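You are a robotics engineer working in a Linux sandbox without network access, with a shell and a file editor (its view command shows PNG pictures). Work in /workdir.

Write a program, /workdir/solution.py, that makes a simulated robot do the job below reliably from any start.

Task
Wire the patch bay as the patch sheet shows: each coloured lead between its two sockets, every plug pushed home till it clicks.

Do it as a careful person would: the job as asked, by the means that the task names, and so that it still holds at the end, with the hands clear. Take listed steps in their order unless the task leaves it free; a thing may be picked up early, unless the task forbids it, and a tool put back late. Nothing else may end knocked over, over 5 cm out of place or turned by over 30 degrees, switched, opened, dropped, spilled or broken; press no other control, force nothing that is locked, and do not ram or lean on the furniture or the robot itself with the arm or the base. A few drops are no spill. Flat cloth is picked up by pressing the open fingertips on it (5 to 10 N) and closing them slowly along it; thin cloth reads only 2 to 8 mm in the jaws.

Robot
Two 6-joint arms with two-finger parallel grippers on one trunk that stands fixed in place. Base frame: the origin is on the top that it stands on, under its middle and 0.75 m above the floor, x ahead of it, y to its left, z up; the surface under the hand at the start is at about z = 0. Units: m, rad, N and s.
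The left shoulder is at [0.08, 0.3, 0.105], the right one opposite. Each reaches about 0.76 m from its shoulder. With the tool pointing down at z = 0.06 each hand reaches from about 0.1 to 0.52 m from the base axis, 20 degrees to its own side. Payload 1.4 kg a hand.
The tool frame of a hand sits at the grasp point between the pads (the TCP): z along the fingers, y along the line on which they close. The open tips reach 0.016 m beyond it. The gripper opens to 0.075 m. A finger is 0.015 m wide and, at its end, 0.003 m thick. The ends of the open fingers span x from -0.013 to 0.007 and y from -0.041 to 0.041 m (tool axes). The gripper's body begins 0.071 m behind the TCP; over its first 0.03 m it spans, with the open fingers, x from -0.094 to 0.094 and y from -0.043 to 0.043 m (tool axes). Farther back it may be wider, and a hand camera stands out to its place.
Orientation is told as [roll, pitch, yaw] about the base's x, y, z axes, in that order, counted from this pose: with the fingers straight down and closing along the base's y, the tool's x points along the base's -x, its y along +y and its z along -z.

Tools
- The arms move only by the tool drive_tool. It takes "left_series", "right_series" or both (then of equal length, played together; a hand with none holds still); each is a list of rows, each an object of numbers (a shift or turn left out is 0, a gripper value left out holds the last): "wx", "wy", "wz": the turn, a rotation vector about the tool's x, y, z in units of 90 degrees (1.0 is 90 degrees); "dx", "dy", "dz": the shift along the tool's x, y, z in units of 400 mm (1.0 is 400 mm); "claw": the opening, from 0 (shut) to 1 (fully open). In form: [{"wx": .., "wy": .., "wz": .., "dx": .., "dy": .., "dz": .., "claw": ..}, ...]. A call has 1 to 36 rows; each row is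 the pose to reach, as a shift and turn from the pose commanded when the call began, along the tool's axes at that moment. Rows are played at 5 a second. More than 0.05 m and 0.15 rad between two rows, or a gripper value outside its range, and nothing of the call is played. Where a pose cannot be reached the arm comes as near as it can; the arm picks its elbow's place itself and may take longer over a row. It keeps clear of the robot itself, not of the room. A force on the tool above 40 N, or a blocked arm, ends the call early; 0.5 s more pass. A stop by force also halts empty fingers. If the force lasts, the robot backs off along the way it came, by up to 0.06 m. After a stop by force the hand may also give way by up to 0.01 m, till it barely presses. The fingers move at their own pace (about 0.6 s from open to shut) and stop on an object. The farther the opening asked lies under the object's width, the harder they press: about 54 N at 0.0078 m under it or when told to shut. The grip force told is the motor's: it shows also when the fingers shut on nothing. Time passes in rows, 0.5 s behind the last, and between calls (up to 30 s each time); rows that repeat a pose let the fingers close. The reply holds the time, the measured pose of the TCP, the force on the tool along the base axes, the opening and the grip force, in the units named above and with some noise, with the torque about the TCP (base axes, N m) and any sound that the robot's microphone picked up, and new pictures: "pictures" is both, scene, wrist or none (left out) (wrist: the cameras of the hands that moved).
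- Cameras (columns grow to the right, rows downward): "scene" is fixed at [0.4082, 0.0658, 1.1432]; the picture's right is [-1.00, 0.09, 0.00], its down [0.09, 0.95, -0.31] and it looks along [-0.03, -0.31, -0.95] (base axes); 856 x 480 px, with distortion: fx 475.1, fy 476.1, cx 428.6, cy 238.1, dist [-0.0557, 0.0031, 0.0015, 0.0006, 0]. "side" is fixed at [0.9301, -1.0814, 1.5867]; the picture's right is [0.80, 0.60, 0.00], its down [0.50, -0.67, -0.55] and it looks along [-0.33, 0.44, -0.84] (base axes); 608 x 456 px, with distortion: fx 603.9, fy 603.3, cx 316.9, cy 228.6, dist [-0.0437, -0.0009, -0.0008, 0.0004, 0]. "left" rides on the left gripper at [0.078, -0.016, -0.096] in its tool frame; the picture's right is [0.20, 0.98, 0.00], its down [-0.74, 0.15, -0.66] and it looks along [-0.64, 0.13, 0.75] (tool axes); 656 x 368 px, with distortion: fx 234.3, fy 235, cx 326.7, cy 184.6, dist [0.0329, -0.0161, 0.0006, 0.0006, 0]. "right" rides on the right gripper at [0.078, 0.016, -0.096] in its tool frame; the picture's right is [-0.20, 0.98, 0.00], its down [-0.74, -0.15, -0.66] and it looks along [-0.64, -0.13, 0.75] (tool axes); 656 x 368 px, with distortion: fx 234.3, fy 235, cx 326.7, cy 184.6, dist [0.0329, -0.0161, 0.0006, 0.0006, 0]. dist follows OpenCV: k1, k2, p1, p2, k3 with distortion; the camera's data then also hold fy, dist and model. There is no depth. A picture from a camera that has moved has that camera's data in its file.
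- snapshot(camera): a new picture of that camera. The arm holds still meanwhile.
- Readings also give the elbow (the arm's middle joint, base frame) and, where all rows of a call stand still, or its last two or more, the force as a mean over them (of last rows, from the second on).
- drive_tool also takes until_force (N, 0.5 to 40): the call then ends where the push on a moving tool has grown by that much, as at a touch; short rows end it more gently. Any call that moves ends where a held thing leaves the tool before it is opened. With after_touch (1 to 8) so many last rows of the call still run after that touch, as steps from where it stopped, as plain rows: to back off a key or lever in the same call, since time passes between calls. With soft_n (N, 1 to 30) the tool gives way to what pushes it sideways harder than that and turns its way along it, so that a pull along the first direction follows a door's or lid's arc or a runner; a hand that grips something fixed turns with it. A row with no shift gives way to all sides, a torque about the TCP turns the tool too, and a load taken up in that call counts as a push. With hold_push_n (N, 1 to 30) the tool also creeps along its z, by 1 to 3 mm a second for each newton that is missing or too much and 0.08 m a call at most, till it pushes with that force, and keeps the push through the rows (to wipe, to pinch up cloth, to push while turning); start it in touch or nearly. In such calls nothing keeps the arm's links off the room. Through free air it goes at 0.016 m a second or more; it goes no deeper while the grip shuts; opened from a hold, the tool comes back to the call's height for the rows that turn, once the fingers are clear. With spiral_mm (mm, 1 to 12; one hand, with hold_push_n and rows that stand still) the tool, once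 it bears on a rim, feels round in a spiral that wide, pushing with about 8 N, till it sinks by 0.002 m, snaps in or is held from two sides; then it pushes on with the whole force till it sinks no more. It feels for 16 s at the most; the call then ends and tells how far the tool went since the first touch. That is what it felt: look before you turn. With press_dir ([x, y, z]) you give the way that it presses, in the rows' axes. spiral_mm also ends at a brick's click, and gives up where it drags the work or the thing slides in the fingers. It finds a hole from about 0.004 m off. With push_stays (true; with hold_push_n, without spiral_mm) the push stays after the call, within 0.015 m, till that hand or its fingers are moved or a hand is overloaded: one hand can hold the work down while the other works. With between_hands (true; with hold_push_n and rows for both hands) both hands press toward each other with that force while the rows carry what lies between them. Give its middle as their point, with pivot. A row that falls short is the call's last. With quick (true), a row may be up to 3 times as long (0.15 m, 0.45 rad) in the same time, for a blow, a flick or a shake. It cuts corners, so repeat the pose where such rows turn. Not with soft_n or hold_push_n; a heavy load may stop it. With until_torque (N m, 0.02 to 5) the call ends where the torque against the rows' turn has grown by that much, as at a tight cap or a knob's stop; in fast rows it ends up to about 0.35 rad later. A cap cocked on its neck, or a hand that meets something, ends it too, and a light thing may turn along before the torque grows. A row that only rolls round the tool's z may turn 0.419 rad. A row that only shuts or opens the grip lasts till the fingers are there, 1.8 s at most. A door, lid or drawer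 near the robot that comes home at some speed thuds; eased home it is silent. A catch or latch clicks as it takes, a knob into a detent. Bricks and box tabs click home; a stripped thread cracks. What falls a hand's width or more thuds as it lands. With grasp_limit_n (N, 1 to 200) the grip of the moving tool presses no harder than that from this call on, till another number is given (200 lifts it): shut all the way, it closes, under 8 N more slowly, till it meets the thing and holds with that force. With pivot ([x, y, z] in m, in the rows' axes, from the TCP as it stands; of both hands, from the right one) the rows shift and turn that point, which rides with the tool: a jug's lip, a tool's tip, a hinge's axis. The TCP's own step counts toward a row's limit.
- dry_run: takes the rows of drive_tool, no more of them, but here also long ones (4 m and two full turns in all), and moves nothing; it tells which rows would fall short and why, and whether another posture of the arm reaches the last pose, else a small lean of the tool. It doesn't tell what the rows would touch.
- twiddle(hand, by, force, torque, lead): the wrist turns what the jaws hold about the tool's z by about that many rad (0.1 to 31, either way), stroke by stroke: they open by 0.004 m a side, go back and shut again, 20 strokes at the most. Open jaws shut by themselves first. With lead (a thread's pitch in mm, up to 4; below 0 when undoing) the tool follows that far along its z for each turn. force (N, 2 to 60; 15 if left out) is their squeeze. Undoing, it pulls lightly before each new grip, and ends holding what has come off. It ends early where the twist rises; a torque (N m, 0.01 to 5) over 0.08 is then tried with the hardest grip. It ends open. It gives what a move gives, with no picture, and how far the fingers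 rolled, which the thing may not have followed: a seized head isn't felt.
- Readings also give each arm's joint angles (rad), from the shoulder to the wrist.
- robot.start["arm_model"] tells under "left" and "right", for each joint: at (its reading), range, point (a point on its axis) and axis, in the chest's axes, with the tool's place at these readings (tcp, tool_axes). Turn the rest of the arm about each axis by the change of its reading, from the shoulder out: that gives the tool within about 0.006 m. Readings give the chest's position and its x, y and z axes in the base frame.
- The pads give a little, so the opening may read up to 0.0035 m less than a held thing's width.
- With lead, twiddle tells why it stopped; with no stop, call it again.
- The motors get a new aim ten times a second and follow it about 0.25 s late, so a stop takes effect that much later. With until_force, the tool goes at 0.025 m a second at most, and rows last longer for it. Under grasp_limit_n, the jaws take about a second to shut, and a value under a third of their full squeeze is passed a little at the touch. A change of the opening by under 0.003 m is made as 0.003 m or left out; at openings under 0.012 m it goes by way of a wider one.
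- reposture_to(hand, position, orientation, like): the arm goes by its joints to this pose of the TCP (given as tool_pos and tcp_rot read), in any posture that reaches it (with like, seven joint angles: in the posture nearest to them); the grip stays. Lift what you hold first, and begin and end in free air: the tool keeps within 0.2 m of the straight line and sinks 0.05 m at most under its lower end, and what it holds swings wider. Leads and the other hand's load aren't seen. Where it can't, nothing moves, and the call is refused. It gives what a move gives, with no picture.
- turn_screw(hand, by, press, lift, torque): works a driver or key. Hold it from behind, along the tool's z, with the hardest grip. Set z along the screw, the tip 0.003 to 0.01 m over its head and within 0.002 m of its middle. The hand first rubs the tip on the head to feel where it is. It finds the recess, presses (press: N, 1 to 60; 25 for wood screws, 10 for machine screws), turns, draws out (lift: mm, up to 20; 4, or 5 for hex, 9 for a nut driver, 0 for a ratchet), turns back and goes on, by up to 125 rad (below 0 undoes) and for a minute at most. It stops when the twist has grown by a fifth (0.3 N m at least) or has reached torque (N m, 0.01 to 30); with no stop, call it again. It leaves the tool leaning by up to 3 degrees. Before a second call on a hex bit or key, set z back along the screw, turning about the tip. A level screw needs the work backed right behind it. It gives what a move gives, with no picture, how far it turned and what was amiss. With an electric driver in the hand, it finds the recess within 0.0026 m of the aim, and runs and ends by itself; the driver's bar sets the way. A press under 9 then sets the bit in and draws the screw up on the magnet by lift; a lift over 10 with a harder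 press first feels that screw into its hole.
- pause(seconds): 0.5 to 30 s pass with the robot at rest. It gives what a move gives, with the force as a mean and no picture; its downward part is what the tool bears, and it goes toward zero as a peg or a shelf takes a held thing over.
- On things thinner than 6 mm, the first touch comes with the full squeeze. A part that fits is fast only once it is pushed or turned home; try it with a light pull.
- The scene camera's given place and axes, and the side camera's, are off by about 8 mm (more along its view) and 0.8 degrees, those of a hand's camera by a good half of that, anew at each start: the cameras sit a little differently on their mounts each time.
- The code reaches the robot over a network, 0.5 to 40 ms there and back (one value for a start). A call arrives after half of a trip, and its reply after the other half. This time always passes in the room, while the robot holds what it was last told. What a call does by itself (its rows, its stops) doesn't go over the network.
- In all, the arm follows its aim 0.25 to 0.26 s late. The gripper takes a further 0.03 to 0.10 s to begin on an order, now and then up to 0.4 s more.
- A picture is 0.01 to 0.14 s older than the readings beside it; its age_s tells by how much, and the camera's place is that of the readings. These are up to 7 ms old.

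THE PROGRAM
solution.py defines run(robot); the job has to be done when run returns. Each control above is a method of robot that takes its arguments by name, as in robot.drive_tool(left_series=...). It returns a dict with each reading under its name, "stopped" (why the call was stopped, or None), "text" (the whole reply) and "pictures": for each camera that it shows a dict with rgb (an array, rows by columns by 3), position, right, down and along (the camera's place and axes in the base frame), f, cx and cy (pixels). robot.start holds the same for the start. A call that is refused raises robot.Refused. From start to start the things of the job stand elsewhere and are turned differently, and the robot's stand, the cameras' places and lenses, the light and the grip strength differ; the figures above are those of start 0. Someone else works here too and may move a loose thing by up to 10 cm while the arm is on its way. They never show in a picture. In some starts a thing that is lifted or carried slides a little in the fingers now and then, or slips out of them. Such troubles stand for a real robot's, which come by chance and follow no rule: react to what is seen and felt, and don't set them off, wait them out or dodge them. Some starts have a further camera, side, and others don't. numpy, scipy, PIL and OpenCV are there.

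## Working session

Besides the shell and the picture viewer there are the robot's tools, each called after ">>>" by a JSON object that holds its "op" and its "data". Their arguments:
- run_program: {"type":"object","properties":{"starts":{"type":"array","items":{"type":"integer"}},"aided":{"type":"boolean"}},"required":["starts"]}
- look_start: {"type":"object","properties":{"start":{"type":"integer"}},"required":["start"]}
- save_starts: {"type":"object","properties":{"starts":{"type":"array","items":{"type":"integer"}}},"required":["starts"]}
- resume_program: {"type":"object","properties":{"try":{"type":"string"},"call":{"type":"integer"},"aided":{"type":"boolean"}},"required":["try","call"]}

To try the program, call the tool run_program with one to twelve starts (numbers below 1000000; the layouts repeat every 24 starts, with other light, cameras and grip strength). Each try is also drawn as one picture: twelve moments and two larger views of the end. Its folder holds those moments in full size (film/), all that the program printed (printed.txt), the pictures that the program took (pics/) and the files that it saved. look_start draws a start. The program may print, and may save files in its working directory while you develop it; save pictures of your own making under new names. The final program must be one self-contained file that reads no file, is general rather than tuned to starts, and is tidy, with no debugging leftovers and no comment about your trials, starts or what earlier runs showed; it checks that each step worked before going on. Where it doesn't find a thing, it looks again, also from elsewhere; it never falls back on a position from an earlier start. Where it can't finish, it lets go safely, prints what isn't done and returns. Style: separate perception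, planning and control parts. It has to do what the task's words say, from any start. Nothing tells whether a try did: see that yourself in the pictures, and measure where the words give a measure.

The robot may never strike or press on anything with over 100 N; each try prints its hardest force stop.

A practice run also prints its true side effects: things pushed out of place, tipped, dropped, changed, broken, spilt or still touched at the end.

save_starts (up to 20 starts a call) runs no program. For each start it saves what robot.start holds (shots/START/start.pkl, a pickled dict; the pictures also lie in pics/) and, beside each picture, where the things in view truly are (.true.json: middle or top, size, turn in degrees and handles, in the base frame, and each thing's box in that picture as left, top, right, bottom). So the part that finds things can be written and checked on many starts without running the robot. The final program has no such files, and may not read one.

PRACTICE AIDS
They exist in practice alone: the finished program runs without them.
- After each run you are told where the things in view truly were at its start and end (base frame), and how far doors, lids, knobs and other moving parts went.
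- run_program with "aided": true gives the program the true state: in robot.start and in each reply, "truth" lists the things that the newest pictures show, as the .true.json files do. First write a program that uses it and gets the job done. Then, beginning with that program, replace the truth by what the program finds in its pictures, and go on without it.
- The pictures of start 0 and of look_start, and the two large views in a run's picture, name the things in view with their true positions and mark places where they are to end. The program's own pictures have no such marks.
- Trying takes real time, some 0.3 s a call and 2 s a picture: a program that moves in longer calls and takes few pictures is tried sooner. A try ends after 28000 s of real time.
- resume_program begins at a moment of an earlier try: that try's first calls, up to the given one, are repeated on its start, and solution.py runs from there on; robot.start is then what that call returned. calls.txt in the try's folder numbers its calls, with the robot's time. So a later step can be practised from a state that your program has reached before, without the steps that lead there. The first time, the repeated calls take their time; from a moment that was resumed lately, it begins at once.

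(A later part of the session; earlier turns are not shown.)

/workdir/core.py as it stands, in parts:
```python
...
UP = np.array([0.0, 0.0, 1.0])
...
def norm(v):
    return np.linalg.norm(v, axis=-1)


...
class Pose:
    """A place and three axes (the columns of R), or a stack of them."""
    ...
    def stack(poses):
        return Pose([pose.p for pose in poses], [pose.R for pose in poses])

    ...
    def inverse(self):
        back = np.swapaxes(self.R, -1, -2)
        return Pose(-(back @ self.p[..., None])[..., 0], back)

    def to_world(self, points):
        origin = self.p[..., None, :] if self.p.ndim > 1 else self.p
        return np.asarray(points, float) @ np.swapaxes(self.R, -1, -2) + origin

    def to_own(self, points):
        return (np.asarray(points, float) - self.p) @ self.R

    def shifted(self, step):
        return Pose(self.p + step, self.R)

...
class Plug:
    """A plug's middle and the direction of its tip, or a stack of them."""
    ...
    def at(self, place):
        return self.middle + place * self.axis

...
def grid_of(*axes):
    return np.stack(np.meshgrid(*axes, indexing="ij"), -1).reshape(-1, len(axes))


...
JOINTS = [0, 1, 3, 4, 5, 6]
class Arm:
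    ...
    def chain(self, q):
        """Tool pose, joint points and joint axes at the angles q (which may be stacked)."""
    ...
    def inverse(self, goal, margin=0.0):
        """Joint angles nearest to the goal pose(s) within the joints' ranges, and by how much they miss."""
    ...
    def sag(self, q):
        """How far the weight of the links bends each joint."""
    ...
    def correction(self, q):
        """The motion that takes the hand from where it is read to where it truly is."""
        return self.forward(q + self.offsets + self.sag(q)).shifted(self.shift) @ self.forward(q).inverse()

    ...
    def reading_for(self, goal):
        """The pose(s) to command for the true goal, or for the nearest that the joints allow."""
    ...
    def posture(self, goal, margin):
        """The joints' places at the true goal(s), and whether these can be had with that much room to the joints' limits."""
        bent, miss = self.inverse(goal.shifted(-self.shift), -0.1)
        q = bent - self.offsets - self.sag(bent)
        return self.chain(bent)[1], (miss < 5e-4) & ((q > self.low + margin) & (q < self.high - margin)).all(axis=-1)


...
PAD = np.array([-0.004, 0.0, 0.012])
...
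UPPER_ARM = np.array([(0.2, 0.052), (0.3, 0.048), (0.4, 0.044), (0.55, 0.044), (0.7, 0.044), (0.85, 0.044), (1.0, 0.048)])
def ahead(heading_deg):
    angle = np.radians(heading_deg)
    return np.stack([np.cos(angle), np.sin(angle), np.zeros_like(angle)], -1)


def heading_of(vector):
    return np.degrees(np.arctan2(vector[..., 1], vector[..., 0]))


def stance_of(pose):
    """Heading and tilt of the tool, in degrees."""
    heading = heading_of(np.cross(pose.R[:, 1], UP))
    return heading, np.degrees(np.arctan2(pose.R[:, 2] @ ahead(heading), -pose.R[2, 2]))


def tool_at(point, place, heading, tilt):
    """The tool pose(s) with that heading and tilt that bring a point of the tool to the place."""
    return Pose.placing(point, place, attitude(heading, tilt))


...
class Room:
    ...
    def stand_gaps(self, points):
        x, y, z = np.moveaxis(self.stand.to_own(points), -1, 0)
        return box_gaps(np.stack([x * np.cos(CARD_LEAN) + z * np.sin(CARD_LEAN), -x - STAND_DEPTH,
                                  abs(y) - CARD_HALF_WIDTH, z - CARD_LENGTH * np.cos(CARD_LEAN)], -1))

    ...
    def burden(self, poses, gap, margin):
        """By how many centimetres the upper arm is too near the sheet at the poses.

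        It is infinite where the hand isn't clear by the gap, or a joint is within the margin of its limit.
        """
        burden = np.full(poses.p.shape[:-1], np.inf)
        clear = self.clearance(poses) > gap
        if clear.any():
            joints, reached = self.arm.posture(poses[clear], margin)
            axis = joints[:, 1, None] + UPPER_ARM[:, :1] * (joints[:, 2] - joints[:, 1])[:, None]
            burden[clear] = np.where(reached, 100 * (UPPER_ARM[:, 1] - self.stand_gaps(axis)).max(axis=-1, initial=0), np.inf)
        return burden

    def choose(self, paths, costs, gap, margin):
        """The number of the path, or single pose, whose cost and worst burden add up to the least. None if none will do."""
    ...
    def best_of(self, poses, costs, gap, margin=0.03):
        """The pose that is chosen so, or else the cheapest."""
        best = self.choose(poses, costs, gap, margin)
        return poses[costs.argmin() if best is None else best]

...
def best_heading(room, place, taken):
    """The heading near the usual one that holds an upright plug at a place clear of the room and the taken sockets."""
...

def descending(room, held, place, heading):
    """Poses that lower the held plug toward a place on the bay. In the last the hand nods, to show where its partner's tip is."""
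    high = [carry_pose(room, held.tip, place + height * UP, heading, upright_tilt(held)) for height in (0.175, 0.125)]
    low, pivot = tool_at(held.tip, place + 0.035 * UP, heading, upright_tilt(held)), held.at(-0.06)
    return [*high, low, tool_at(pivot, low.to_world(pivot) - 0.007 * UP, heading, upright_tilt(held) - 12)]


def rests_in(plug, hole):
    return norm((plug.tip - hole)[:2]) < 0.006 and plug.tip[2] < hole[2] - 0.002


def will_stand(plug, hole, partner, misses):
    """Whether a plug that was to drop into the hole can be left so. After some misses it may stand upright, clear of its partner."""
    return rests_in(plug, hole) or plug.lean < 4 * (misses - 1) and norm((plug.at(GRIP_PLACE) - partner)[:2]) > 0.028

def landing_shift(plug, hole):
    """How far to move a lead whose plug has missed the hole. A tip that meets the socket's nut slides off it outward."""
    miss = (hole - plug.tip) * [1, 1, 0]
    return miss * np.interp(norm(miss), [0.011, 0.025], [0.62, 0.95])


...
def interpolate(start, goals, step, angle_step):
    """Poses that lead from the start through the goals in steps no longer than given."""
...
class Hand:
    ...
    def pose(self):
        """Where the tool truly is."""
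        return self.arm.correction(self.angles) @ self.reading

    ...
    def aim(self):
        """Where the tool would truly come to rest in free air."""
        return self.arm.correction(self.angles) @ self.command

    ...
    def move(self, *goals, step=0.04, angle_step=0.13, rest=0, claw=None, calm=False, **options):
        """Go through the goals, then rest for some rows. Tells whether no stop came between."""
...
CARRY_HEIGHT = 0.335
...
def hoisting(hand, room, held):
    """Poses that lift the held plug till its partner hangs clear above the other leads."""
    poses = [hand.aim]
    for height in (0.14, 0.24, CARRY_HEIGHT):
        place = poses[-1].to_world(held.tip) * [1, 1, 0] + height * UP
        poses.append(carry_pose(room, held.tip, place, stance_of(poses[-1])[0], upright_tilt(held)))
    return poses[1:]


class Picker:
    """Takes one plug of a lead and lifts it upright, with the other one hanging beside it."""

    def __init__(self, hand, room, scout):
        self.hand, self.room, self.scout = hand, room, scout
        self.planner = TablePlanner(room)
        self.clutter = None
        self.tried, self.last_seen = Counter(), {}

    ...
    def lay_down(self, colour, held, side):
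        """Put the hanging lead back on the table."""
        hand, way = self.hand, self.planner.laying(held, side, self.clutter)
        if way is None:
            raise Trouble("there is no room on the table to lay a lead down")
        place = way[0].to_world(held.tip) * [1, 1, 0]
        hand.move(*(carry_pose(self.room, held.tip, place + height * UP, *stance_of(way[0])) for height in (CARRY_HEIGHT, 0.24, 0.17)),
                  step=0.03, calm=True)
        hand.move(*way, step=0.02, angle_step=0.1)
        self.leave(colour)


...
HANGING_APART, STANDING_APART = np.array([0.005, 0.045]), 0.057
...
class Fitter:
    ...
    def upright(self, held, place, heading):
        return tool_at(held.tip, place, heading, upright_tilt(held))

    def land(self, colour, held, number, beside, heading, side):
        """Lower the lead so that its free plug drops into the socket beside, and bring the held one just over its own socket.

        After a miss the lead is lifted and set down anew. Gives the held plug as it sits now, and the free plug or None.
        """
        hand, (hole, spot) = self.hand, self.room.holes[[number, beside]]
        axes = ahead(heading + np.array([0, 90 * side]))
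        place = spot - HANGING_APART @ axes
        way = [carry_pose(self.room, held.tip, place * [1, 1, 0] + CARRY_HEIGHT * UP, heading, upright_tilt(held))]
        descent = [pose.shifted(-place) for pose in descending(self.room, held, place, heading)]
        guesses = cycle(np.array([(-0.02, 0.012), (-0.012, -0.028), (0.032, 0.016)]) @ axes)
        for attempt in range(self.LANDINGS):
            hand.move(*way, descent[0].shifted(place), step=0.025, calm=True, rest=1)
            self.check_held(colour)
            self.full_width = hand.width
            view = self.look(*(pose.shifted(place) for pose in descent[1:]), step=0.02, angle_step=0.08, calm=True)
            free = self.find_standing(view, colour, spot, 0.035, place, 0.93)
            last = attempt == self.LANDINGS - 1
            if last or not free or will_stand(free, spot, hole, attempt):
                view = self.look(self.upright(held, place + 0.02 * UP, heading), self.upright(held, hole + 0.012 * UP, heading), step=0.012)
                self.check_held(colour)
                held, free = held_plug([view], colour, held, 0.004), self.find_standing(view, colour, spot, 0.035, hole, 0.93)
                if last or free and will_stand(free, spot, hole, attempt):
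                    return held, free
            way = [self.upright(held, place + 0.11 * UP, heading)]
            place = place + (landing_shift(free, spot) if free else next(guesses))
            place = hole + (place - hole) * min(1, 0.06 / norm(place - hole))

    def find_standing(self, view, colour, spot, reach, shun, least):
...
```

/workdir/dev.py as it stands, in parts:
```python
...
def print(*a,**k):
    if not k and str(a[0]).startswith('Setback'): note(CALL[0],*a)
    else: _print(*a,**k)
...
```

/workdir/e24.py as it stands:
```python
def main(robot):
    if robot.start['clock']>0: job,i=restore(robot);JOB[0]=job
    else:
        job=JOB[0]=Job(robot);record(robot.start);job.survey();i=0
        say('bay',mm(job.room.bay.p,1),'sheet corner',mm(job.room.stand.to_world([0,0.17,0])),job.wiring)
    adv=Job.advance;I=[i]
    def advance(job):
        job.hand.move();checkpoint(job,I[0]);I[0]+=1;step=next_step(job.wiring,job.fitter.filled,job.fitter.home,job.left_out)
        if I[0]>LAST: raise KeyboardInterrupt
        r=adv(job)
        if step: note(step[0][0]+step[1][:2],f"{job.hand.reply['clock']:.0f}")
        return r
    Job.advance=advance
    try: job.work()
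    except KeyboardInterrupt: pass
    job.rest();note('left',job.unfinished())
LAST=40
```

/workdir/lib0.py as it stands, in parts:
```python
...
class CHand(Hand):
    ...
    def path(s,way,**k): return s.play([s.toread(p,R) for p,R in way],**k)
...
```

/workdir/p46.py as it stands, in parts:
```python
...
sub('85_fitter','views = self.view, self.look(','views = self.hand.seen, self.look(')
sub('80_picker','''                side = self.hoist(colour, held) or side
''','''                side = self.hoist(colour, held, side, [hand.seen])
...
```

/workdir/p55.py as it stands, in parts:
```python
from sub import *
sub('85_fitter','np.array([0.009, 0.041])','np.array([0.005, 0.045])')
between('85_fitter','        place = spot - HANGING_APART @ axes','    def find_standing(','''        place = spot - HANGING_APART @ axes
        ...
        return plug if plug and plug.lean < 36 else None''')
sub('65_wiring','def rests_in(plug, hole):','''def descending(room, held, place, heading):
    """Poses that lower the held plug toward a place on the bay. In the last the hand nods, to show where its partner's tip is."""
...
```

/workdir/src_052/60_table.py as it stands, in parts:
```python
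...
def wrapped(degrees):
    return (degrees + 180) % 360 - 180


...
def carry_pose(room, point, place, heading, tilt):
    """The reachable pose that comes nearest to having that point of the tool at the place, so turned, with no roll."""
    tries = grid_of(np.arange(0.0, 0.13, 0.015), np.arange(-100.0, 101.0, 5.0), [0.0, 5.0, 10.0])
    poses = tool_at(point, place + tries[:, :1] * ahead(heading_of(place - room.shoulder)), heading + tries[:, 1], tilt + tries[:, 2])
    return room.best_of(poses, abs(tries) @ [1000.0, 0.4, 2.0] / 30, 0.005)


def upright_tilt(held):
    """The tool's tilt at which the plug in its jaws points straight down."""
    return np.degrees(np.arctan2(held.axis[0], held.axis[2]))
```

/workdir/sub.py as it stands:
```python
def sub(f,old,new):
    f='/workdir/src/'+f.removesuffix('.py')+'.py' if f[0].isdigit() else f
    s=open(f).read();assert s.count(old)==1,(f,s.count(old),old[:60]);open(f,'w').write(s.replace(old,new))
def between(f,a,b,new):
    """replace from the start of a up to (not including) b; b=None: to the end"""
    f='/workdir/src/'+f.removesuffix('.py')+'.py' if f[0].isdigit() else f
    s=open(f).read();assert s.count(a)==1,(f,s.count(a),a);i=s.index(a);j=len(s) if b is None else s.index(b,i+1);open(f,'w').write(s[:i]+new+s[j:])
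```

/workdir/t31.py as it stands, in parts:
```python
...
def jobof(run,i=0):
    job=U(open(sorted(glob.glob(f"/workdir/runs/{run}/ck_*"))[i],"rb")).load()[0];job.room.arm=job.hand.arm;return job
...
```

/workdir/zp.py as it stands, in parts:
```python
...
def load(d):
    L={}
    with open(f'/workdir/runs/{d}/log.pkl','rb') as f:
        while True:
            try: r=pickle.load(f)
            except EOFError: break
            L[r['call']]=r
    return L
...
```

```bash
cd /workdir && grep -n "^20[3-9] \|^21[0-2] " runs/052_start3009/trace.txt | cut -c1-200; grep -n "^24[7-9] " runs/052_start3007/trace.txt | cut -c1-200; for f in runs/04[3-9]_*/trace.txt runs/05*/trace.txt; do grep -m1 "hardest press" $f | cut -c1-150 | sed "s|^|${f:5:13} |"; done; grep -n "^77[4-7] " runs/052_start3007/trace.txt | cut -c1-250
```

```text
380:203 stand_up.drag t=330 p=[160 -137 9] 30/-10/0 e=[1 1 2] w=12.6 
382:204 stand_up.swivel t=331 p=[159 -137 8] 30/-10/0 e=[0 0 1] w=17.6 
383:205 stand_up.swivel t=333 p=[160 -137 11] 29/-34/-0 e=[-1 -1 0] w=17.6 
385:206 stand_up.swivel t=334 p=[162 -136 8] 29/-34/-0 e=[-1 -1 2] w=17.6 
386:207 stand_up.swivel t=335 p=[161 -135 7] 29/-34/-0 e=[-2 -0 2] w=12.6 
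388:208 take.stand_up t=340 p=[154 -163 81] 0/55/-1 e=[-1 -2 -2] w=12.6 
391:209 take.hoist t=344 p=[160 -146 386] 60/58/0 e=[-0 -1 -2] w=12.6 the right upper arm leant on something, up to 33 N | hardest press of base, trunk or arm so far: 32 N
395:210 set_in.land t=349 p=[275 -251 273] -28/58/-0 e=[-1 -1 -0] w=12.6 hardest press of base, trunk or arm so far: 32 N
396:211 set_in.land t=352 p=[274 -251 133] -43/58/-1 e=[-1 -0 -0] w=12.6 hardest press of base, trunk or arm so far: 32 N
399:212 set_in.land t=354 p=[270 -261 270] -27/58/-2 e=[-2 -0 -3] w=12.6 hardest press of base, trunk or arm so far: 32 N
476:247 set_in.land t=450 p=[269 -267 103] -44/58/-0 e=[-0 2 -2] w=12.4 
481:248 set_in.land t=455 p=[218 -231 258] 23/59/2 e=[-7 -2 -9] w=12.4 the right upper arm leant on something, up to 34 N | hardest press of base, trunk or arm so far: 33 N
482:249 set_in.land t=460 p=[231 -230 123] -41/57/3 e=[-1 -2 -0] w=12.4 the right upper arm leant on something, up to 6 N | hardest press of base, trunk or arm so far: 33 N
052_start3007 248 set_in.land t=455 p=[218 -231 258] 23/59/2 e=[-7 -2 -9] w=12.4 the right upper arm leant on something, up to 34 N | hardest press of base, trunk o
052_start3009 209 take.hoist t=344 p=[160 -146 386] 60/58/0 e=[-0 -1 -2] w=12.6 the right upper arm leant on something, up to 33 N | hardest press of base, trunk or
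1641:774 set_in.step_back t=1592 p=[289 -208 86] -42/59/-2 e=[2 -1 1] w=24.8 hardest press of base, trunk or arm so far: 33 N
1645:775 take_free.take_upright t=1594 p=[256 -242 98] -44/56/0 e=[4 2 3] w=40.8 hardest press of base, trunk or arm so far: 33 N
1648:776 take_free.take_upright t=1596 p=[279 -267 89] -44/54/0 e=[2 1 3] w=40.8 hardest press of base, trunk or arm so far: 33 N
1649:777 take_free.take_upright t=1596 p=[273 -271 89] -41/54/-4 e=[0 0 0] w=12.8 hardest press of base, trunk or arm so far: 33 N | stopped in row 1 (right hand): the force on the tool passed its limit at 40 N (the readings are from after the stop);
```

```bash
cd /workdir && cat > t75.py <<'E'
from t31 import *
np.set_printoptions(precision=2,suppress=True,linewidth=170)
def poseof(L,k,arm):
    r=L[k];q=np.array(r['right_joint angles'])[JOINTS];return arm.correction(q)@Pose(*r['command'])
def show(room,arm,path):
    P=Pose.stack(path);q,miss=arm.inverse(arm.reading_for(P));joints=arm.chain(q+arm.offsets+arm.sag(q))[1]
    axis=joints[:,1,None]+UPPER_ARM[:,:1]*(joints[:,2]-joints[:,1])[:,None]
    b=100*(UPPER_ARM[:,1]-room.stand_gaps(axis)).max(axis=-1)
    for i in range(0,len(path),2): print((path[i].to_world(PAD)*1e3).round(),'%.0f/%.0f'%stance_of(path[i]),q[i],'elbow',(joints[i,2]*1e3).round(),'b %.1f'%b[i],'miss %.0f'%(miss[i]*1e3))
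run='052_start3009';job=jobof(run);room=job.room;arm=job.hand.arm;L=load(run)
class H: aim=poseof(L,208,arm)
held=Plug([0.0101,0,0.0207],[np.sin(np.radians(56)),0,np.cos(np.radians(56))])
W=hoisting(H,room,held);print([('%.0f/%.0f'%stance_of(w),(w.to_world(PAD)*1e3).round()) for w in W]);print(arm.low,arm.high,L[208]['right_joint angles'],L[209]['right_joint angles'])
show(room,arm,interpolate(H.aim,W,0.035,0.13))
run='052_start3007';job=jobof(run);room=job.room;arm=job.hand.arm;L=load(run)
print(L[248]['right_joint angles'],L[248]['right_elbow'])
E
python3 t75.py; cat src/60_table.py
```

```text
[('55/56', array([ 155., -161.,  195.])), ('55/56', array([ 155., -161.,  295.])), ('55/61', array([ 152., -165.,  390.]))]
[-2.58 -1.54  0.03 -1.54  0.03 -2.06] [3.02 2.06 3.05 1.54 3.11 2.06] [1.794, -0.382, 0.0, 2.457, 1.396, 2.498, 1.997] [0.85, -0.56, 0.0, 1.274, 1.428, 1.398, -0.059]
[ 156. -161.   97.] 7/56 [ 1.81 -0.51  2.46  1.38  2.53  1.82] elbow [  87. -409.  333.] b -1.9 miss 0
[ 156. -160.  125.] 21/56 [ 1.81 -0.77  2.44  1.3   2.53  1.39] elbow [  99. -463.  291.] b 1.1 miss 0
[ 156. -160.  153.] 34/56 [ 1.7  -1.    2.4   1.16  2.4   0.88] elbow [  86. -503.  243.] b 4.0 miss 0
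[ 155. -160.  181.] 48/56 [ 1.34 -1.13  2.34  1.02  1.97  0.34] elbow [   9. -515.  213.] b 4.3 miss 0
[ 155. -161.  228.] 55/56 [ 1.   -1.04  2.14  1.07  1.6   0.07] elbow [ -53. -477.  234.] b 0.0 miss 0
[ 155. -161.  295.] 55/56 [ 1.   -0.85  1.8   1.23  1.6   0.07] elbow [ -38. -454.  274.] b 0.1 miss 0
[ 153. -163.  358.] 55/59 [ 1.02 -0.72  1.48  1.35  1.62  0.07] elbow [ -23. -434.  300.] b -0.3 miss 0
[0.314, -0.949, 0.0, 2.044, 1.087, 1.487, -0.066] [-0.1249, -0.3601, 0.2591]
# =============================================================================
# Planning: moves over the table
# =============================================================================

GRIP_PLACE = -0.015
CABLE_PLACES = (-0.06, -0.085)
STEEP = -34.0


class Grasp(namedtuple("Grasp", "plug place aside heading tilt")):
    """How to take a lying lead: at which place along the plug's axis, how far to its left, and with which stance."""

    @property
    def spot(self):
        return self.plug.at(self.place) + self.aside * np.cross(self.plug.axis, UP)


def on_table(place, heading, tilt):
    """Tool pose(s) with the pads over the place and the fingertips just on the table."""
    pose = tool_at(PAD, place, heading, tilt)
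    lowest = pose.to_world([[-0.011, 0, 0.016], [0.005, 0, 0.016]])[..., 2].min(axis=-1)
    return pose.shifted(-lowest[..., None] * UP)


def wrapped(degrees):
    return (degrees + 180) % 360 - 180


def sides_of(plugs):
    """For each plug of a lead, the side to which its cable bends, seen from its tip: 1 left, -1 right."""
    if len(plugs) < 2:
        return [1]
    apart = (plugs[1].at(-0.09) - plugs[0].at(-0.09)) @ np.cross(plugs[0].axis, UP)
    return [1, -1] if apart > 0 else [-1, 1]


def finger_marks(places, along, aside=0.0, steep=True):
    """Points of the table that the fingers sweep when they close, that far left of the places, on things that lie along so."""
    lengthwise = [-0.008, 0.002, 0.012, 0.022] if steep else [-0.008, -0.002, 0.004, 0.01]
    ahead_by, left_by = grid_of(lengthwise, np.append(np.linspace(-0.008, aside - 0.016, 3), np.linspace(0.008, aside + 0.016, 3))).T[..., None]
    return places[..., None, :] + ahead_by * along[..., None, :] + left_by * np.cross(UP, along)[..., None, :]


def lead_marks(places, along, side):
    """Points of the table under a lead in its shape of rest, given where one plug is taken and its partner's side."""
    legs = grid_of(np.arange(-0.045, 0.11, 0.012), [0.0, PLUG_SPACING])
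    bend = [(0.108 + 0.024 * np.sin(angle), 0.024 * (1 - np.cos(angle))) for angle in np.linspace(0, np.pi, 7)]
    ahead_by, aside = np.vstack([legs, bend]).T[..., None]
    return places[..., None, :] + ahead_by * along[..., None, :] + side * aside * np.cross(UP, along)[..., None, :]


class TablePlanner:
    """Finds reachable, clear poses to look at a lead, take a plug, drag it, and stand it up.

    A plug can be set into a socket only if it was taken steeply, from beyond its cable end. The wrist
    allows that near the shoulder alone, so a lead that lies farther out is first dragged to a stage there.
    """

    def __init__(self, room):
        self.room = room
        spots = grid_of(room.bay.p[0] + np.arange(-0.13, 0.061, 0.019), room.bay.p[1] + np.arange(-0.38, 0.381, 0.019),
                        [0.0], np.arange(-70, 71, 10.0))
        spots = spots[room.gaps(spots[:, :3]) > 0.035]
        spots = spots[room.burden(on_table(spots[:, :3], spots[:, 3], STEEP), 0.012, 0.075) < np.inf]
        self.stages = spots[room.gaps(spots[:, :3] - 0.055 * ahead(spots[:, 3])) > 0.012]

    def viewpoint(self, target, heading):
        """A pose from which the hand's camera sees the target clear of the fingers."""
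        tries = grid_of(np.arange(-90, 91, 15.0), np.arange(-20, 31, 10.0), [0.015, 0.035], [-0.08, 0.0, 0.08], [0.11, 0.15, 0.2])
        costs = abs(tries[:, 0] - heading) / 80 + abs(tries[:, 1]) / 30 + abs(tries[:, 2:]) @ [15.0, 7.5, 12.5]
        R = attitude(tries[:, 0], tries[:, 1])
        poses = Pose(target - (R @ tries[:, 2:, None])[..., 0], R)
        best = self.room.choose(poses, costs, 0.02, 0.05)
        return None if best is None else poses[best]

    def steepest(self, place, heading, least):
        """The pose with the pads at the place that is tilted back as far as the wrist allows."""
        poses = tool_at(PAD, place, heading, np.arange(least, 45.0))
        return poses[int(self.room.arm.posture(poses, 0.05)[1].argmax())]

    def grasp(self, holds, plugs, clutter, about=None):
        """The best way to take one of the holds (plug, place, handicap), with room for the fingers. None if there is none.

        Where the hand is over the plug already, about is its heading, and it has to stay near that.
        """
        grasps, costs = [], []
        for (plug, place, handicap), aside, steep in product(holds, (0.0, -0.0035, 0.0035, -0.007, 0.007), (True, False)):
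            marks = finger_marks(plug.at(place), -plug.axis, aside, steep)
            gaps = np.min([clutter.gaps(marks)] + [other.gaps(marks, -0.07) - 0.005 for other in plugs if other is not plug], axis=0)
            burden = handicap + 2000 * abs(aside) + 300 * np.mean(gaps < 0.0005) ** 0.3 + 25 * np.mean(gaps < 0.005) ** 0.3
            for skew, tilt in product((0, -9, 9, 180), (STEEP, STEEP + 1.5, STEEP + 3, -22) if steep else (-10, 0, 15, 30)):
                heading = wrapped(heading_of(-plug.axis) + skew)
                if about is None or abs(wrapped(heading - about)) < 50:
                    grasps.append(Grasp(plug, place, aside, heading, tilt))
                    costs.append(burden + abs(skew) + 0.4 * (tilt - STEEP) + 15 * (tilt > STEEP + 3))
        if not grasps:
            return None
        poses = on_table(*map(np.array, zip(*[(grasp.spot, grasp.heading, grasp.tilt) for grasp in grasps])))
        best = self.room.choose(poses, np.array(costs) / 20, *((0.005, 0.05) if about is None else (0.002, 0.04)))
        return None if best is None else grasps[best]

    def drag(self, pose, plug, side, clutter, least):
        """Poses that drag the lead in the jaws to a stage, or that at least turn it toward one."""
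        start, place = pose.to_world(PAD) * [1, 1, 0], plug.at(GRIP_PLACE) * [1, 1, 0]
        heading, tilt = stance_of(pose)
        spots, along = self.stages[:, :3], ahead(self.stages[:, 3])
        swing = wrapped(self.stages[:, 3] - heading_of(-plug.axis))
        parts = np.linspace(0, 1, 7)[1:]
        marks, beside = lead_marks(spots, along, side), side * PLUG_SPACING * np.cross(UP, along)
        trails = place + parts[:, None] * (spots - place)[:, None]
        trails = np.concatenate([trails, trails + beside[:, None]], axis=1)
        costs = norm(spots - place) + 0.0012 * abs(swing)
        costs += 0.2 * (costs < least) + 3 * np.maximum(0.025 - self.room.gaps(spots + beside), 0)
        costs += 15 * np.maximum(0.014 - clutter.gaps(finger_marks(spots, along)).min(axis=1), 0)
        costs += 0.25 * np.sqrt(np.mean(clutter.gaps(marks) < 0.01, axis=1)) + 0.2 * np.mean(self.room.gaps(marks) < 0, axis=1)
        costs += 0.2 * np.mean(clutter.gaps(trails) < 0.015, axis=1)
        costs += 0.5 * np.maximum(side * (spots - place) @ np.cross(plug.axis, UP), 0)
        order = np.argsort(costs)[:400]
        ends = spots[order] + (start - place) @ unit(-plug.axis * [1, 1, 0]) * along[order]
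        for share in (1.0, 0.6, 0.3, 0.0):
            places = start + parts[:, None] * (ends - start)[:, None]
            paths = on_table(places, heading + share * swing[order, None] * parts, tilt)
            free = (self.room.gaps(places) > 0.008).all(axis=1)
            best = self.room.choose(paths[free], costs[order][free] / 0.05, 0.002, 0.0)
            if best is not None:
                return list(paths[free][best])
        return None

    def raising(self, pose, held, side):
        """Poses that stand the held plug upright close over the table, so that the lead keeps its shape."""
        heading, tilt = stance_of(pose)
        start = pose.to_world(held.tip)
        tries = grid_of(np.arange(-0.02, 0.2, 0.02), np.arange(-0.2, 0.21, 0.02), np.arange(-60, 61, 10.0))
        ends = start * [1, 1, 0] + np.column_stack([tries[:, :2], np.full(len(tries), 0.022)])
        partner = ends * [1, 1, 0] + 0.055 * ahead(tries[:, 2] + 90 * side)
        costs = norm(tries[:, :2] - [0.04, 0]) + 0.001 * abs(tries[:, 2] - heading)
        costs += 3 * np.maximum(0.04 - self.room.gaps(partner), 0) + 3 * np.maximum(ends[:, 0] - self.room.bay.p[0] - 0.08, 0)
        costs += 0.5 * np.maximum((ends - start) @ ahead(heading + 90 * side) - 0.015, 0)
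        parts = np.array([0.3, 0.5, 0.75, 1.0])
        paths = tool_at(held.tip, start + 0.008 * UP + parts[:, None] * (ends - start)[:, None],
                        heading + parts * (tries[:, 2:] - heading), tilt + parts * (upright_tilt(held) - tilt))
        best = self.room.choose(paths, costs / 0.06, 0.008, 0.03)
        return None if best is None else list(paths[best])

    def laying(self, held, side, clutter):
        """Poses that lower the hanging lead on a free part of the table, with its plugs apart, and tip it over there."""
        bay = self.room.bay.p
        spots = grid_of(bay[0] + np.arange(-0.14, 0.011, 0.02), bay[1] + np.arange(-0.38, 0.381, 0.02), [0.0], np.arange(-40, 41, 10.0))
        tips, headings = spots[:, :3], spots[:, 3]
        along, aside = ahead(headings), ahead(headings + 90 * side)
        grips = tips + (TIP - GRIP_PLACE) * along
        marks = lead_marks(grips, along, side)
        costs = 0.2 * norm(tips - bay) + norm(np.column_stack([grips, headings / 500])[:, None] - self.stages * [1, 1, 1, 1 / 500]).min(axis=1)
        costs += np.sqrt(np.mean(self.room.gaps(marks) < 0.035, axis=1)) + 0.4 * np.sqrt(np.mean(clutter.gaps(marks) < 0.02, axis=1))
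        places = np.stack([tips + 0.025 * aside - 0.015 * along] + [tips] * 4, axis=1) + np.outer([0.11, 0.018, 0.012, 0.01, 0.01], UP)
        paths = tool_at(held.tip, places, headings[:, None], upright_tilt(held) - np.array([0, 0, 25, 50, 68]))
        best = self.room.choose(paths, costs / 0.06, 0.005, 0.03)
        return None if best is None else list(paths[best])


def carry_pose(room, point, place, heading, tilt):
    """The reachable pose that comes nearest to having that point of the tool at the place, so turned, with no roll."""
    tries = grid_of(np.arange(0.0, 0.13, 0.015), np.arange(-100.0, 101.0, 5.0), [0.0, 5.0, 10.0])
    poses = tool_at(point, place + tries[:, :1] * ahead(heading_of(place - room.shoulder)), heading + tries[:, 1], tilt + tries[:, 2])
    return room.best_of(poses, abs(tries) @ [1000.0, 0.4, 2.0] / 30, 0.005)


def upright_tilt(held):
    """The tool's tilt at which the plug in its jaws points straight down."""
    return np.degrees(np.arctan2(held.axis[0], held.axis[2]))
```

```bash
cd /workdir && grep -n "carry_pose\|hoisting" src/*.py | cut -c1-170; cat > p56.py <<'E'
from sub import *
between('60_table','def carry_pose(','def upright_tilt(','''def carrying(room, start, held, place, heights, heading=None):
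    """Poses that take the upright plug from the start through those heights over a place, or as near as the arm allows.

    The hand turns little from the heading, and not so that the elbow swings back into the sheet on the way.
    """
    tries = grid_of(np.arange(0.0, 0.13, 0.015), np.arange(-100.0, 101.0, 5.0), [0.0, 5.0, 10.0])
    parts, costs, poses = np.linspace(0.25, 1, 4)[:, None], abs(tries) @ [800.0, 0.6, 2.0] / 30, [start]
    for height in heights:
        before = np.append(poses[-1].to_world(held.tip), stance_of(poses[-1]))
        places = place * [1, 1, 0] + height * UP + tries[:, :1] * ahead(heading_of(place - room.shoulder))
        turns = tries[:, 1] + (0 if heading is None else wrapped(heading - before[3]))
        ends = np.column_stack([places, before[3] + turns, upright_tilt(held) + tries[:, 2]])
        stations = before + parts * (ends - before)[:, None]
        paths = tool_at(held.tip, stations[..., :3], stations[..., 3], stations[..., 4])
        best = room.choose(paths, costs, 0.002, np.array([-0.1, -0.1, -0.1, 0.03]))
        poses.append(room.best_of(paths[:, -1], costs, 0.005) if best is None else paths[best, -1])
    return poses[1:]


''')
sub('55_room',"self.arm.posture(poses[clear], margin)","self.arm.posture(poses[clear], np.broadcast_to(margin, clear.shape)[clear, None])")
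between('80_picker','    poses = [hand.aim]\n    for height in (0.14','class Picker','''    return carrying(room, hand.aim, held, hand.aim.to_world(held.tip), (0.14, 0.24, CARRY_HEIGHT))


''')
sub('80_picker','''        place = way[0].to_world(held.tip) * [1, 1, 0]
        hand.move(*(carry_pose(self.room, held.tip, place + height * UP, *stance_of(way[0])) for height in (CARRY_HEIGHT, 0.24, 0.17)),
                  step=0.03, calm=True)
''','''        hand.move(*carrying(self.room, way[0], held, way[0].to_world(held.tip), (0.17, 0.24, CARRY_HEIGHT))[::-1], step=0.03, calm=True)
''')
between('65_wiring','def descending(','def rests_in(','''def descending(room, held, place, heading):
    """Poses that lower the held plug toward a place on the bay. In the last the hand nods, to show where its partner's tip is."""
    low, pivot = tool_at(held.tip, place + 0.035 * UP, heading, upright_tilt(held)), held.at(-0.06)
    high = carrying(room, low, held, place, (place[2] + 0.125, place[2] + 0.175, CARRY_HEIGHT))
    return [*high[::-1], low, tool_at(pivot, low.to_world(pivot) - 0.007 * UP, heading, upright_tilt(held) - 12)]


def within_play(room, place, hole):
    """The place, or the nearest from which the held plug can be moved over the hole and the arm isn't cramped."""
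    place = hole + (place - hole) * min(1, 0.06 / norm(place - hole))
    return place + max(0, -0.045 - room.bay.to_own(place)[0]) * room.bay.R[:, 0]


''')
sub('85_fitter','''        way = [carry_pose(self.room, held.tip, place * [1, 1, 0] + CARRY_HEIGHT * UP, heading, upright_tilt(held))]
        descent = [pose.shifted(-place) for pose in descending(self.room, held, place, heading)]
''','''        top, *descent = descending(self.room, held, place, heading)
        way, descent = [top], [pose.shifted(-place) for pose in descent]
''')
sub('85_fitter','''            way = [self.upright(held, place + 0.11 * UP, heading)]
            place = place + (landing_shift(free, spot) if free else next(guesses))
            place = hole + (place - hole) * min(1, 0.06 / norm(place - hole))
''','''            way = [descent[1].shifted(place)]
            place = within_play(self.room, place + (landing_shift(free, spot) if free else next(guesses)), hole)
''')
E
python3 p56.py; sed -i 's/def carrying(room, start, held, place, heights, heading=None):/def carrying(room, start, held, place, heights):/; /turns = tries\[:, 1\] + (0 if heading/d; s/before\[3\] + turns, upright/before[3] + tries[:, 1], upright/; s/The hand turns little from the heading, and not so/The hand turns little, and not so/' src/60_table.py; python3 build.py dev.py e24.py; cat > t76.py <<'E'
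from t31 import *
import time
held=Plug([0.0101,0,0.0207],[np.sin(np.radians(56)),0,np.cos(np.radians(56))])
def worst(room,arm,path):
    P=Pose.stack(path);q,miss=arm.inverse(arm.reading_for(P));joints=arm.chain(q+arm.offsets+arm.sag(q))[1]
    axis=joints[:,1,None]+UPPER_ARM[:,:1]*(joints[:,2]-joints[:,1])[:,None]
    return 100*(UPPER_ARM[:,1]-room.stand_gaps(axis)).max()
def poseof(L,k,arm):
    r=L[k];q=np.array(r['right_joint angles'])[JOINTS];return arm.correction(q)@Pose(*r['command'])
for run in ('052_start3005','052_start3009','046_start3021','052_start3001'):
    job=jobof(run);room=job.room;arm=job.hand.arm;L=load(run);t=time.process_time()
    for n in range(5):
      for side in (1,-1):
        a,b=(n,n+7)[::side];h=best_heading(room,room.holes[a],[k for i in range(n) for k in (i,i+7)]);place=room.holes[b]-HANGING_APART@ahead(h+np.array([0,90*side]))
        D=descending(room,held,place,h)
        if side==1 or n in(2,4): print(run[-4:],n,side,h,*['%.0f/%.0f'%stance_of(p)+'(%.0f)'%(1e3*norm((p.to_world(held.tip)-place)[:2])) for p in D[:3]],'b%.1f'%worst(room,arm,interpolate(D[0],D[1:],0.02,0.1)),'low %.1f'%worst(room,arm,D[3:4]))
    for k in L:
        if L[k]['tag'].endswith('hoist') and k-1 in L and 'command' in L[k-1]:
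            class H: aim=poseof(L,k-1,arm)
            W=hoisting(H,room,held);print('   hoist',(H.aim.p*1e3).round(),'%.0f'%stance_of(H.aim)[0],*['%.0f/%.0f'%stance_of(p)+'(%.0f)'%(1e3*norm((p.to_world(held.tip)-H.aim.to_world(held.tip))[:2])) for p in W],'b%.1f'%worst(room,arm,interpolate(H.aim,W,0.02,0.1)))
    print(time.process_time()-t)
E
python3 t76.py
```

```text
src/60_table.py:161:def carry_pose(room, point, place, heading, tilt):
src/65_wiring.py:64:    high = [carry_pose(room, held.tip, place + height * UP, heading, upright_tilt(held)) for height in (0.175, 0.125)]
src/80_picker.py:13:def hoisting(hand, room, held):
src/80_picker.py:18:        poses.append(carry_pose(room, held.tip, place, stance_of(poses[-1])[0], upright_tilt(held)))
src/80_picker.py:59:        view = self.hand.look(*hoisting(self.hand, self.room, held), step=0.035, calm=True)
src/80_picker.py:174:        hand.move(*(carry_pose(self.room, held.tip, place + height * UP, *stance_of(way[0])) for height in (CARRY_HEIGHT, 0.24, 0.17)),
src/85_fitter.py:47:        way = [carry_pose(self.room, held.tip, place * [1, 1, 0] + CARRY_HEIGHT * UP, heading, upright_tilt(held))]
src/90_job.py:87:            hand.move(*hoisting(hand, self.room, held), step=0.035, calm=True)
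undefined: []
3005 0 1 -44.0 -39/56(0) -44/56(0) -44/56(0) b0.2 low 0.2
3005 1 1 -44.0 1/56(0) 21/56(0) 31/56(0) b2.2 low 2.2
3005 2 1 -44.0 -19/56(15) -44/56(30) -44/56(0) b2.9 low 2.9
3005 2 -1 -44.0 -14/56(0) -39/56(0) -44/56(0) b1.2 low 1.2
3005 3 1 -44.0 -4/56(0) -34/56(30) -39/56(15) b1.0 low 0.7
3005 4 1 -44.0 1/56(15) -24/56(30) -34/56(30) b0.4 low -1.0
3005 4 -1 -44.0 1/56(0) -24/56(0) -29/56(0) b-0.1 low -1.5
   hoist [258.  36.  88.] -20 -10/56(15) 5/56(45) 70/56(0) b-2.0
   hoist [ 206. -477.   86.] -60 -60/56(0) -60/56(0) -60/56(0) b-0.0
   hoist [273.  56.  87.] -20 -10/56(0) 5/56(15) 65/56(0) b-2.3
   hoist [257.  46.  85.] -20 -10/56(15) 10/56(45) 65/56(0) b-2.2
   hoist [293.   8.  86.] -30 -15/56(0) 0/56(0) 25/56(0) b-2.6
   hoist [313.  62.  86.] -20 -15/56(0) 0/56(0) 40/56(0) b-3.4
   hoist [273. -15.  86.] -30 -15/56(15) -0/56(45) 20/56(0) b-2.6
   hoist [ 251. -635.   83.] -10 -10/56(0) -20/56(0) -60/56(0) b2.4
2.7802542480000003
3009 0 1 -44.0 -39/56(0) -44/56(0) -44/56(0) b-5.4 low -5.4
3009 1 1 -44.0 -24/56(0) -44/56(0) -44/56(0) b-4.8 low -4.8
3009 2 1 -44.0 -14/56(0) -39/56(0) -44/56(0) b-3.6 low -3.6
3009 2 -1 -44.0 -14/56(0) -39/56(0) -44/56(0) b-4.4 low -4.4
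3009 3 1 -44.0 -4/56(0) -29/56(0) -34/56(0) b-3.5 low -4.5
3009 4 1 -44.0 6/56(0) -19/56(0) -29/56(0) b-3.3 low -6.6
3009 4 -1 -44.0 1/56(0) -24/56(0) -29/56(0) b-5.1 low -7.1
   hoist [256.  32.  86.] -20 -10/56(30) 5/56(45) 80/56(0) b-7.5
   hoist [ 346. -584.   87.] 40 25/56(0) 10/56(0) -20/56(0) b-0.3
   hoist [227. 139.  86.] -10 5/56(0) 25/56(30) 55/66(60) b-9.9
   hoist [ 143. -161.   86.] 0 10/56(30) 25/56(30) 55/56(15) b-0.2
   hoist [ 318. -682.   87.] 0 0/56(0) -10/56(0) -35/61(0) b-0.5
1.4302062200000005
3021 0 1 -44.0 -34/56(0) -44/56(0) -44/56(0) b-1.1 low -1.1
3021 1 1 -44.0 -24/56(0) -44/56(0) -44/56(0) b1.1 low 1.1
3021 2 1 -44.0 -9/56(0) -34/56(0) -44/56(0) b0.4 low 0.4
3021 2 -1 -44.0 -14/56(0) -34/56(0) -44/56(0) b-1.2 low -1.4
3021 3 1 -44.0 1/56(0) -24/56(0) -34/56(0) b0.3 low -1.8
3021 4 1 -44.0 6/56(0) -19/56(0) -24/56(0) b-0.9 low -2.7
3021 4 -1 -44.0 1/56(0) -24/56(0) -29/56(0) b-2.0 low -3.3
   hoist [273.  55.  88.] -20 -10/56(0) 5/56(15) 60/56(0) b-4.3
   hoist [ 216. -484.   88.] -60 -60/56(0) -60/56(0) -60/56(0) b-1.4
   hoist [208. 125.  87.] -10 5/56(15) 30/61(75) 65/61(0) b-4.7
   hoist [ 181. -122.   86.] 10 10/56(0) 15/56(0) 40/56(0) b-0.4
   hoist [ 305. -681.   84.] -10 -10/56(0) -20/56(0) -40/61(0) b1.1
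1.7084624120000003
3001 0 1 -44.0 -39/56(0) -44/56(0) -44/56(0) b-1.3 low -1.3
3001 1 1 -44.0 -24/56(0) -44/56(0) -44/56(0) b-0.3 low -0.3
3001 2 1 -44.0 -9/56(0) -39/56(15) -44/56(0) b0.7 low 0.7
3001 2 -1 -44.0 -14/56(0) -34/56(0) -44/56(0) b-0.4 low -0.5
3001 3 1 -44.0 -4/56(15) -29/56(15) -34/56(15) b0.0 low -1.0
3001 4 1 -44.0 6/56(0) -19/56(15) -24/56(0) b0.1 low -2.6
3001 4 -1 -44.0 1/56(0) -19/56(0) -29/56(0) b-1.0 low -3.0
   hoist [274. -46.  86.] -30 -20/56(15) -5/56(15) 20/56(0) b-3.5
   hoist [ 316. -556.   87.] 10 10/56(0) -0/56(0) -30/56(0) b0.4
   hoist [208. 100.  86.] -10 5/56(45) 15/66(75) 60/56(0) b-4.8
   hoist [ 290. -159.   86.] 40 40/56(0) 40/56(0) 40/56(0) b0.1
   hoist [ 312. -613.   86.] 10 -10/56(0) -25/56(0) -40/61(0) b1.4
1.6361052470000006
```

```bash
cd /workdir && wc -l src/*.py && cat t76.py && grep -n "def carrying" -A75 src/85_fitter.py
```

```text
   168 src/10_geometry.py
   104 src/20_bay.py
   298 src/30_plugs.py
    35 src/32_clutter.py
    76 src/35_sheet.py
   140 src/50_arm.py
   121 src/55_room.py
   183 src/60_table.py
   166 src/65_wiring.py
   123 src/70_hand.py
   157 src/75_scout.py
   173 src/80_picker.py
   261 src/85_fitter.py
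   200 src/90_job.py
  2205 total
from t31 import *
import time
held=Plug([0.0101,0,0.0207],[np.sin(np.radians(56)),0,np.cos(np.radians(56))])
def worst(room,arm,path):
    P=Pose.stack(path);q,miss=arm.inverse(arm.reading_for(P));joints=arm.chain(q+arm.offsets+arm.sag(q))[1]
    axis=joints[:,1,None]+UPPER_ARM[:,:1]*(joints[:,2]-joints[:,1])[:,None]
    return 100*(UPPER_ARM[:,1]-room.stand_gaps(axis)).max()
def poseof(L,k,arm):
    r=L[k];q=np.array(r['right_joint angles'])[JOINTS];return arm.correction(q)@Pose(*r['command'])
for run in ('052_start3005','052_start3009','046_start3021','052_start3001'):
    job=jobof(run);room=job.room;arm=job.hand.arm;L=load(run);t=time.process_time()
    for n in range(5):
      for side in (1,-1):
        a,b=(n,n+7)[::side];h=best_heading(room,room.holes[a],[k for i in range(n) for k in (i,i+7)]);place=room.holes[b]-HANGING_APART@ahead(h+np.array([0,90*side]))
        D=descending(room,held,place,h)
        if side==1 or n in(2,4): print(run[-4:],n,side,h,*['%.0f/%.0f'%stance_of(p)+'(%.0f)'%(1e3*norm((p.to_world(held.tip)-place)[:2])) for p in D[:3]],'b%.1f'%worst(room,arm,interpolate(D[0],D[1:],0.02,0.1)),'low %.1f'%worst(room,arm,D[3:4]))
    for k in L:
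        if L[k]['tag'].endswith('hoist') and k-1 in L and 'command' in L[k-1]:
            class H: aim=poseof(L,k-1,arm)
            W=hoisting(H,room,held);print('   hoist',(H.aim.p*1e3).round(),'%.0f'%stance_of(H.aim)[0],*['%.0f/%.0f'%stance_of(p)+'(%.0f)'%(1e3*norm((p.to_world(held.tip)-H.aim.to_world(held.tip))[:2])) for p in W],'b%.1f'%worst(room,arm,interpolate(H.aim,W,0.02,0.1)))
    print(time.process_time()-t)
```

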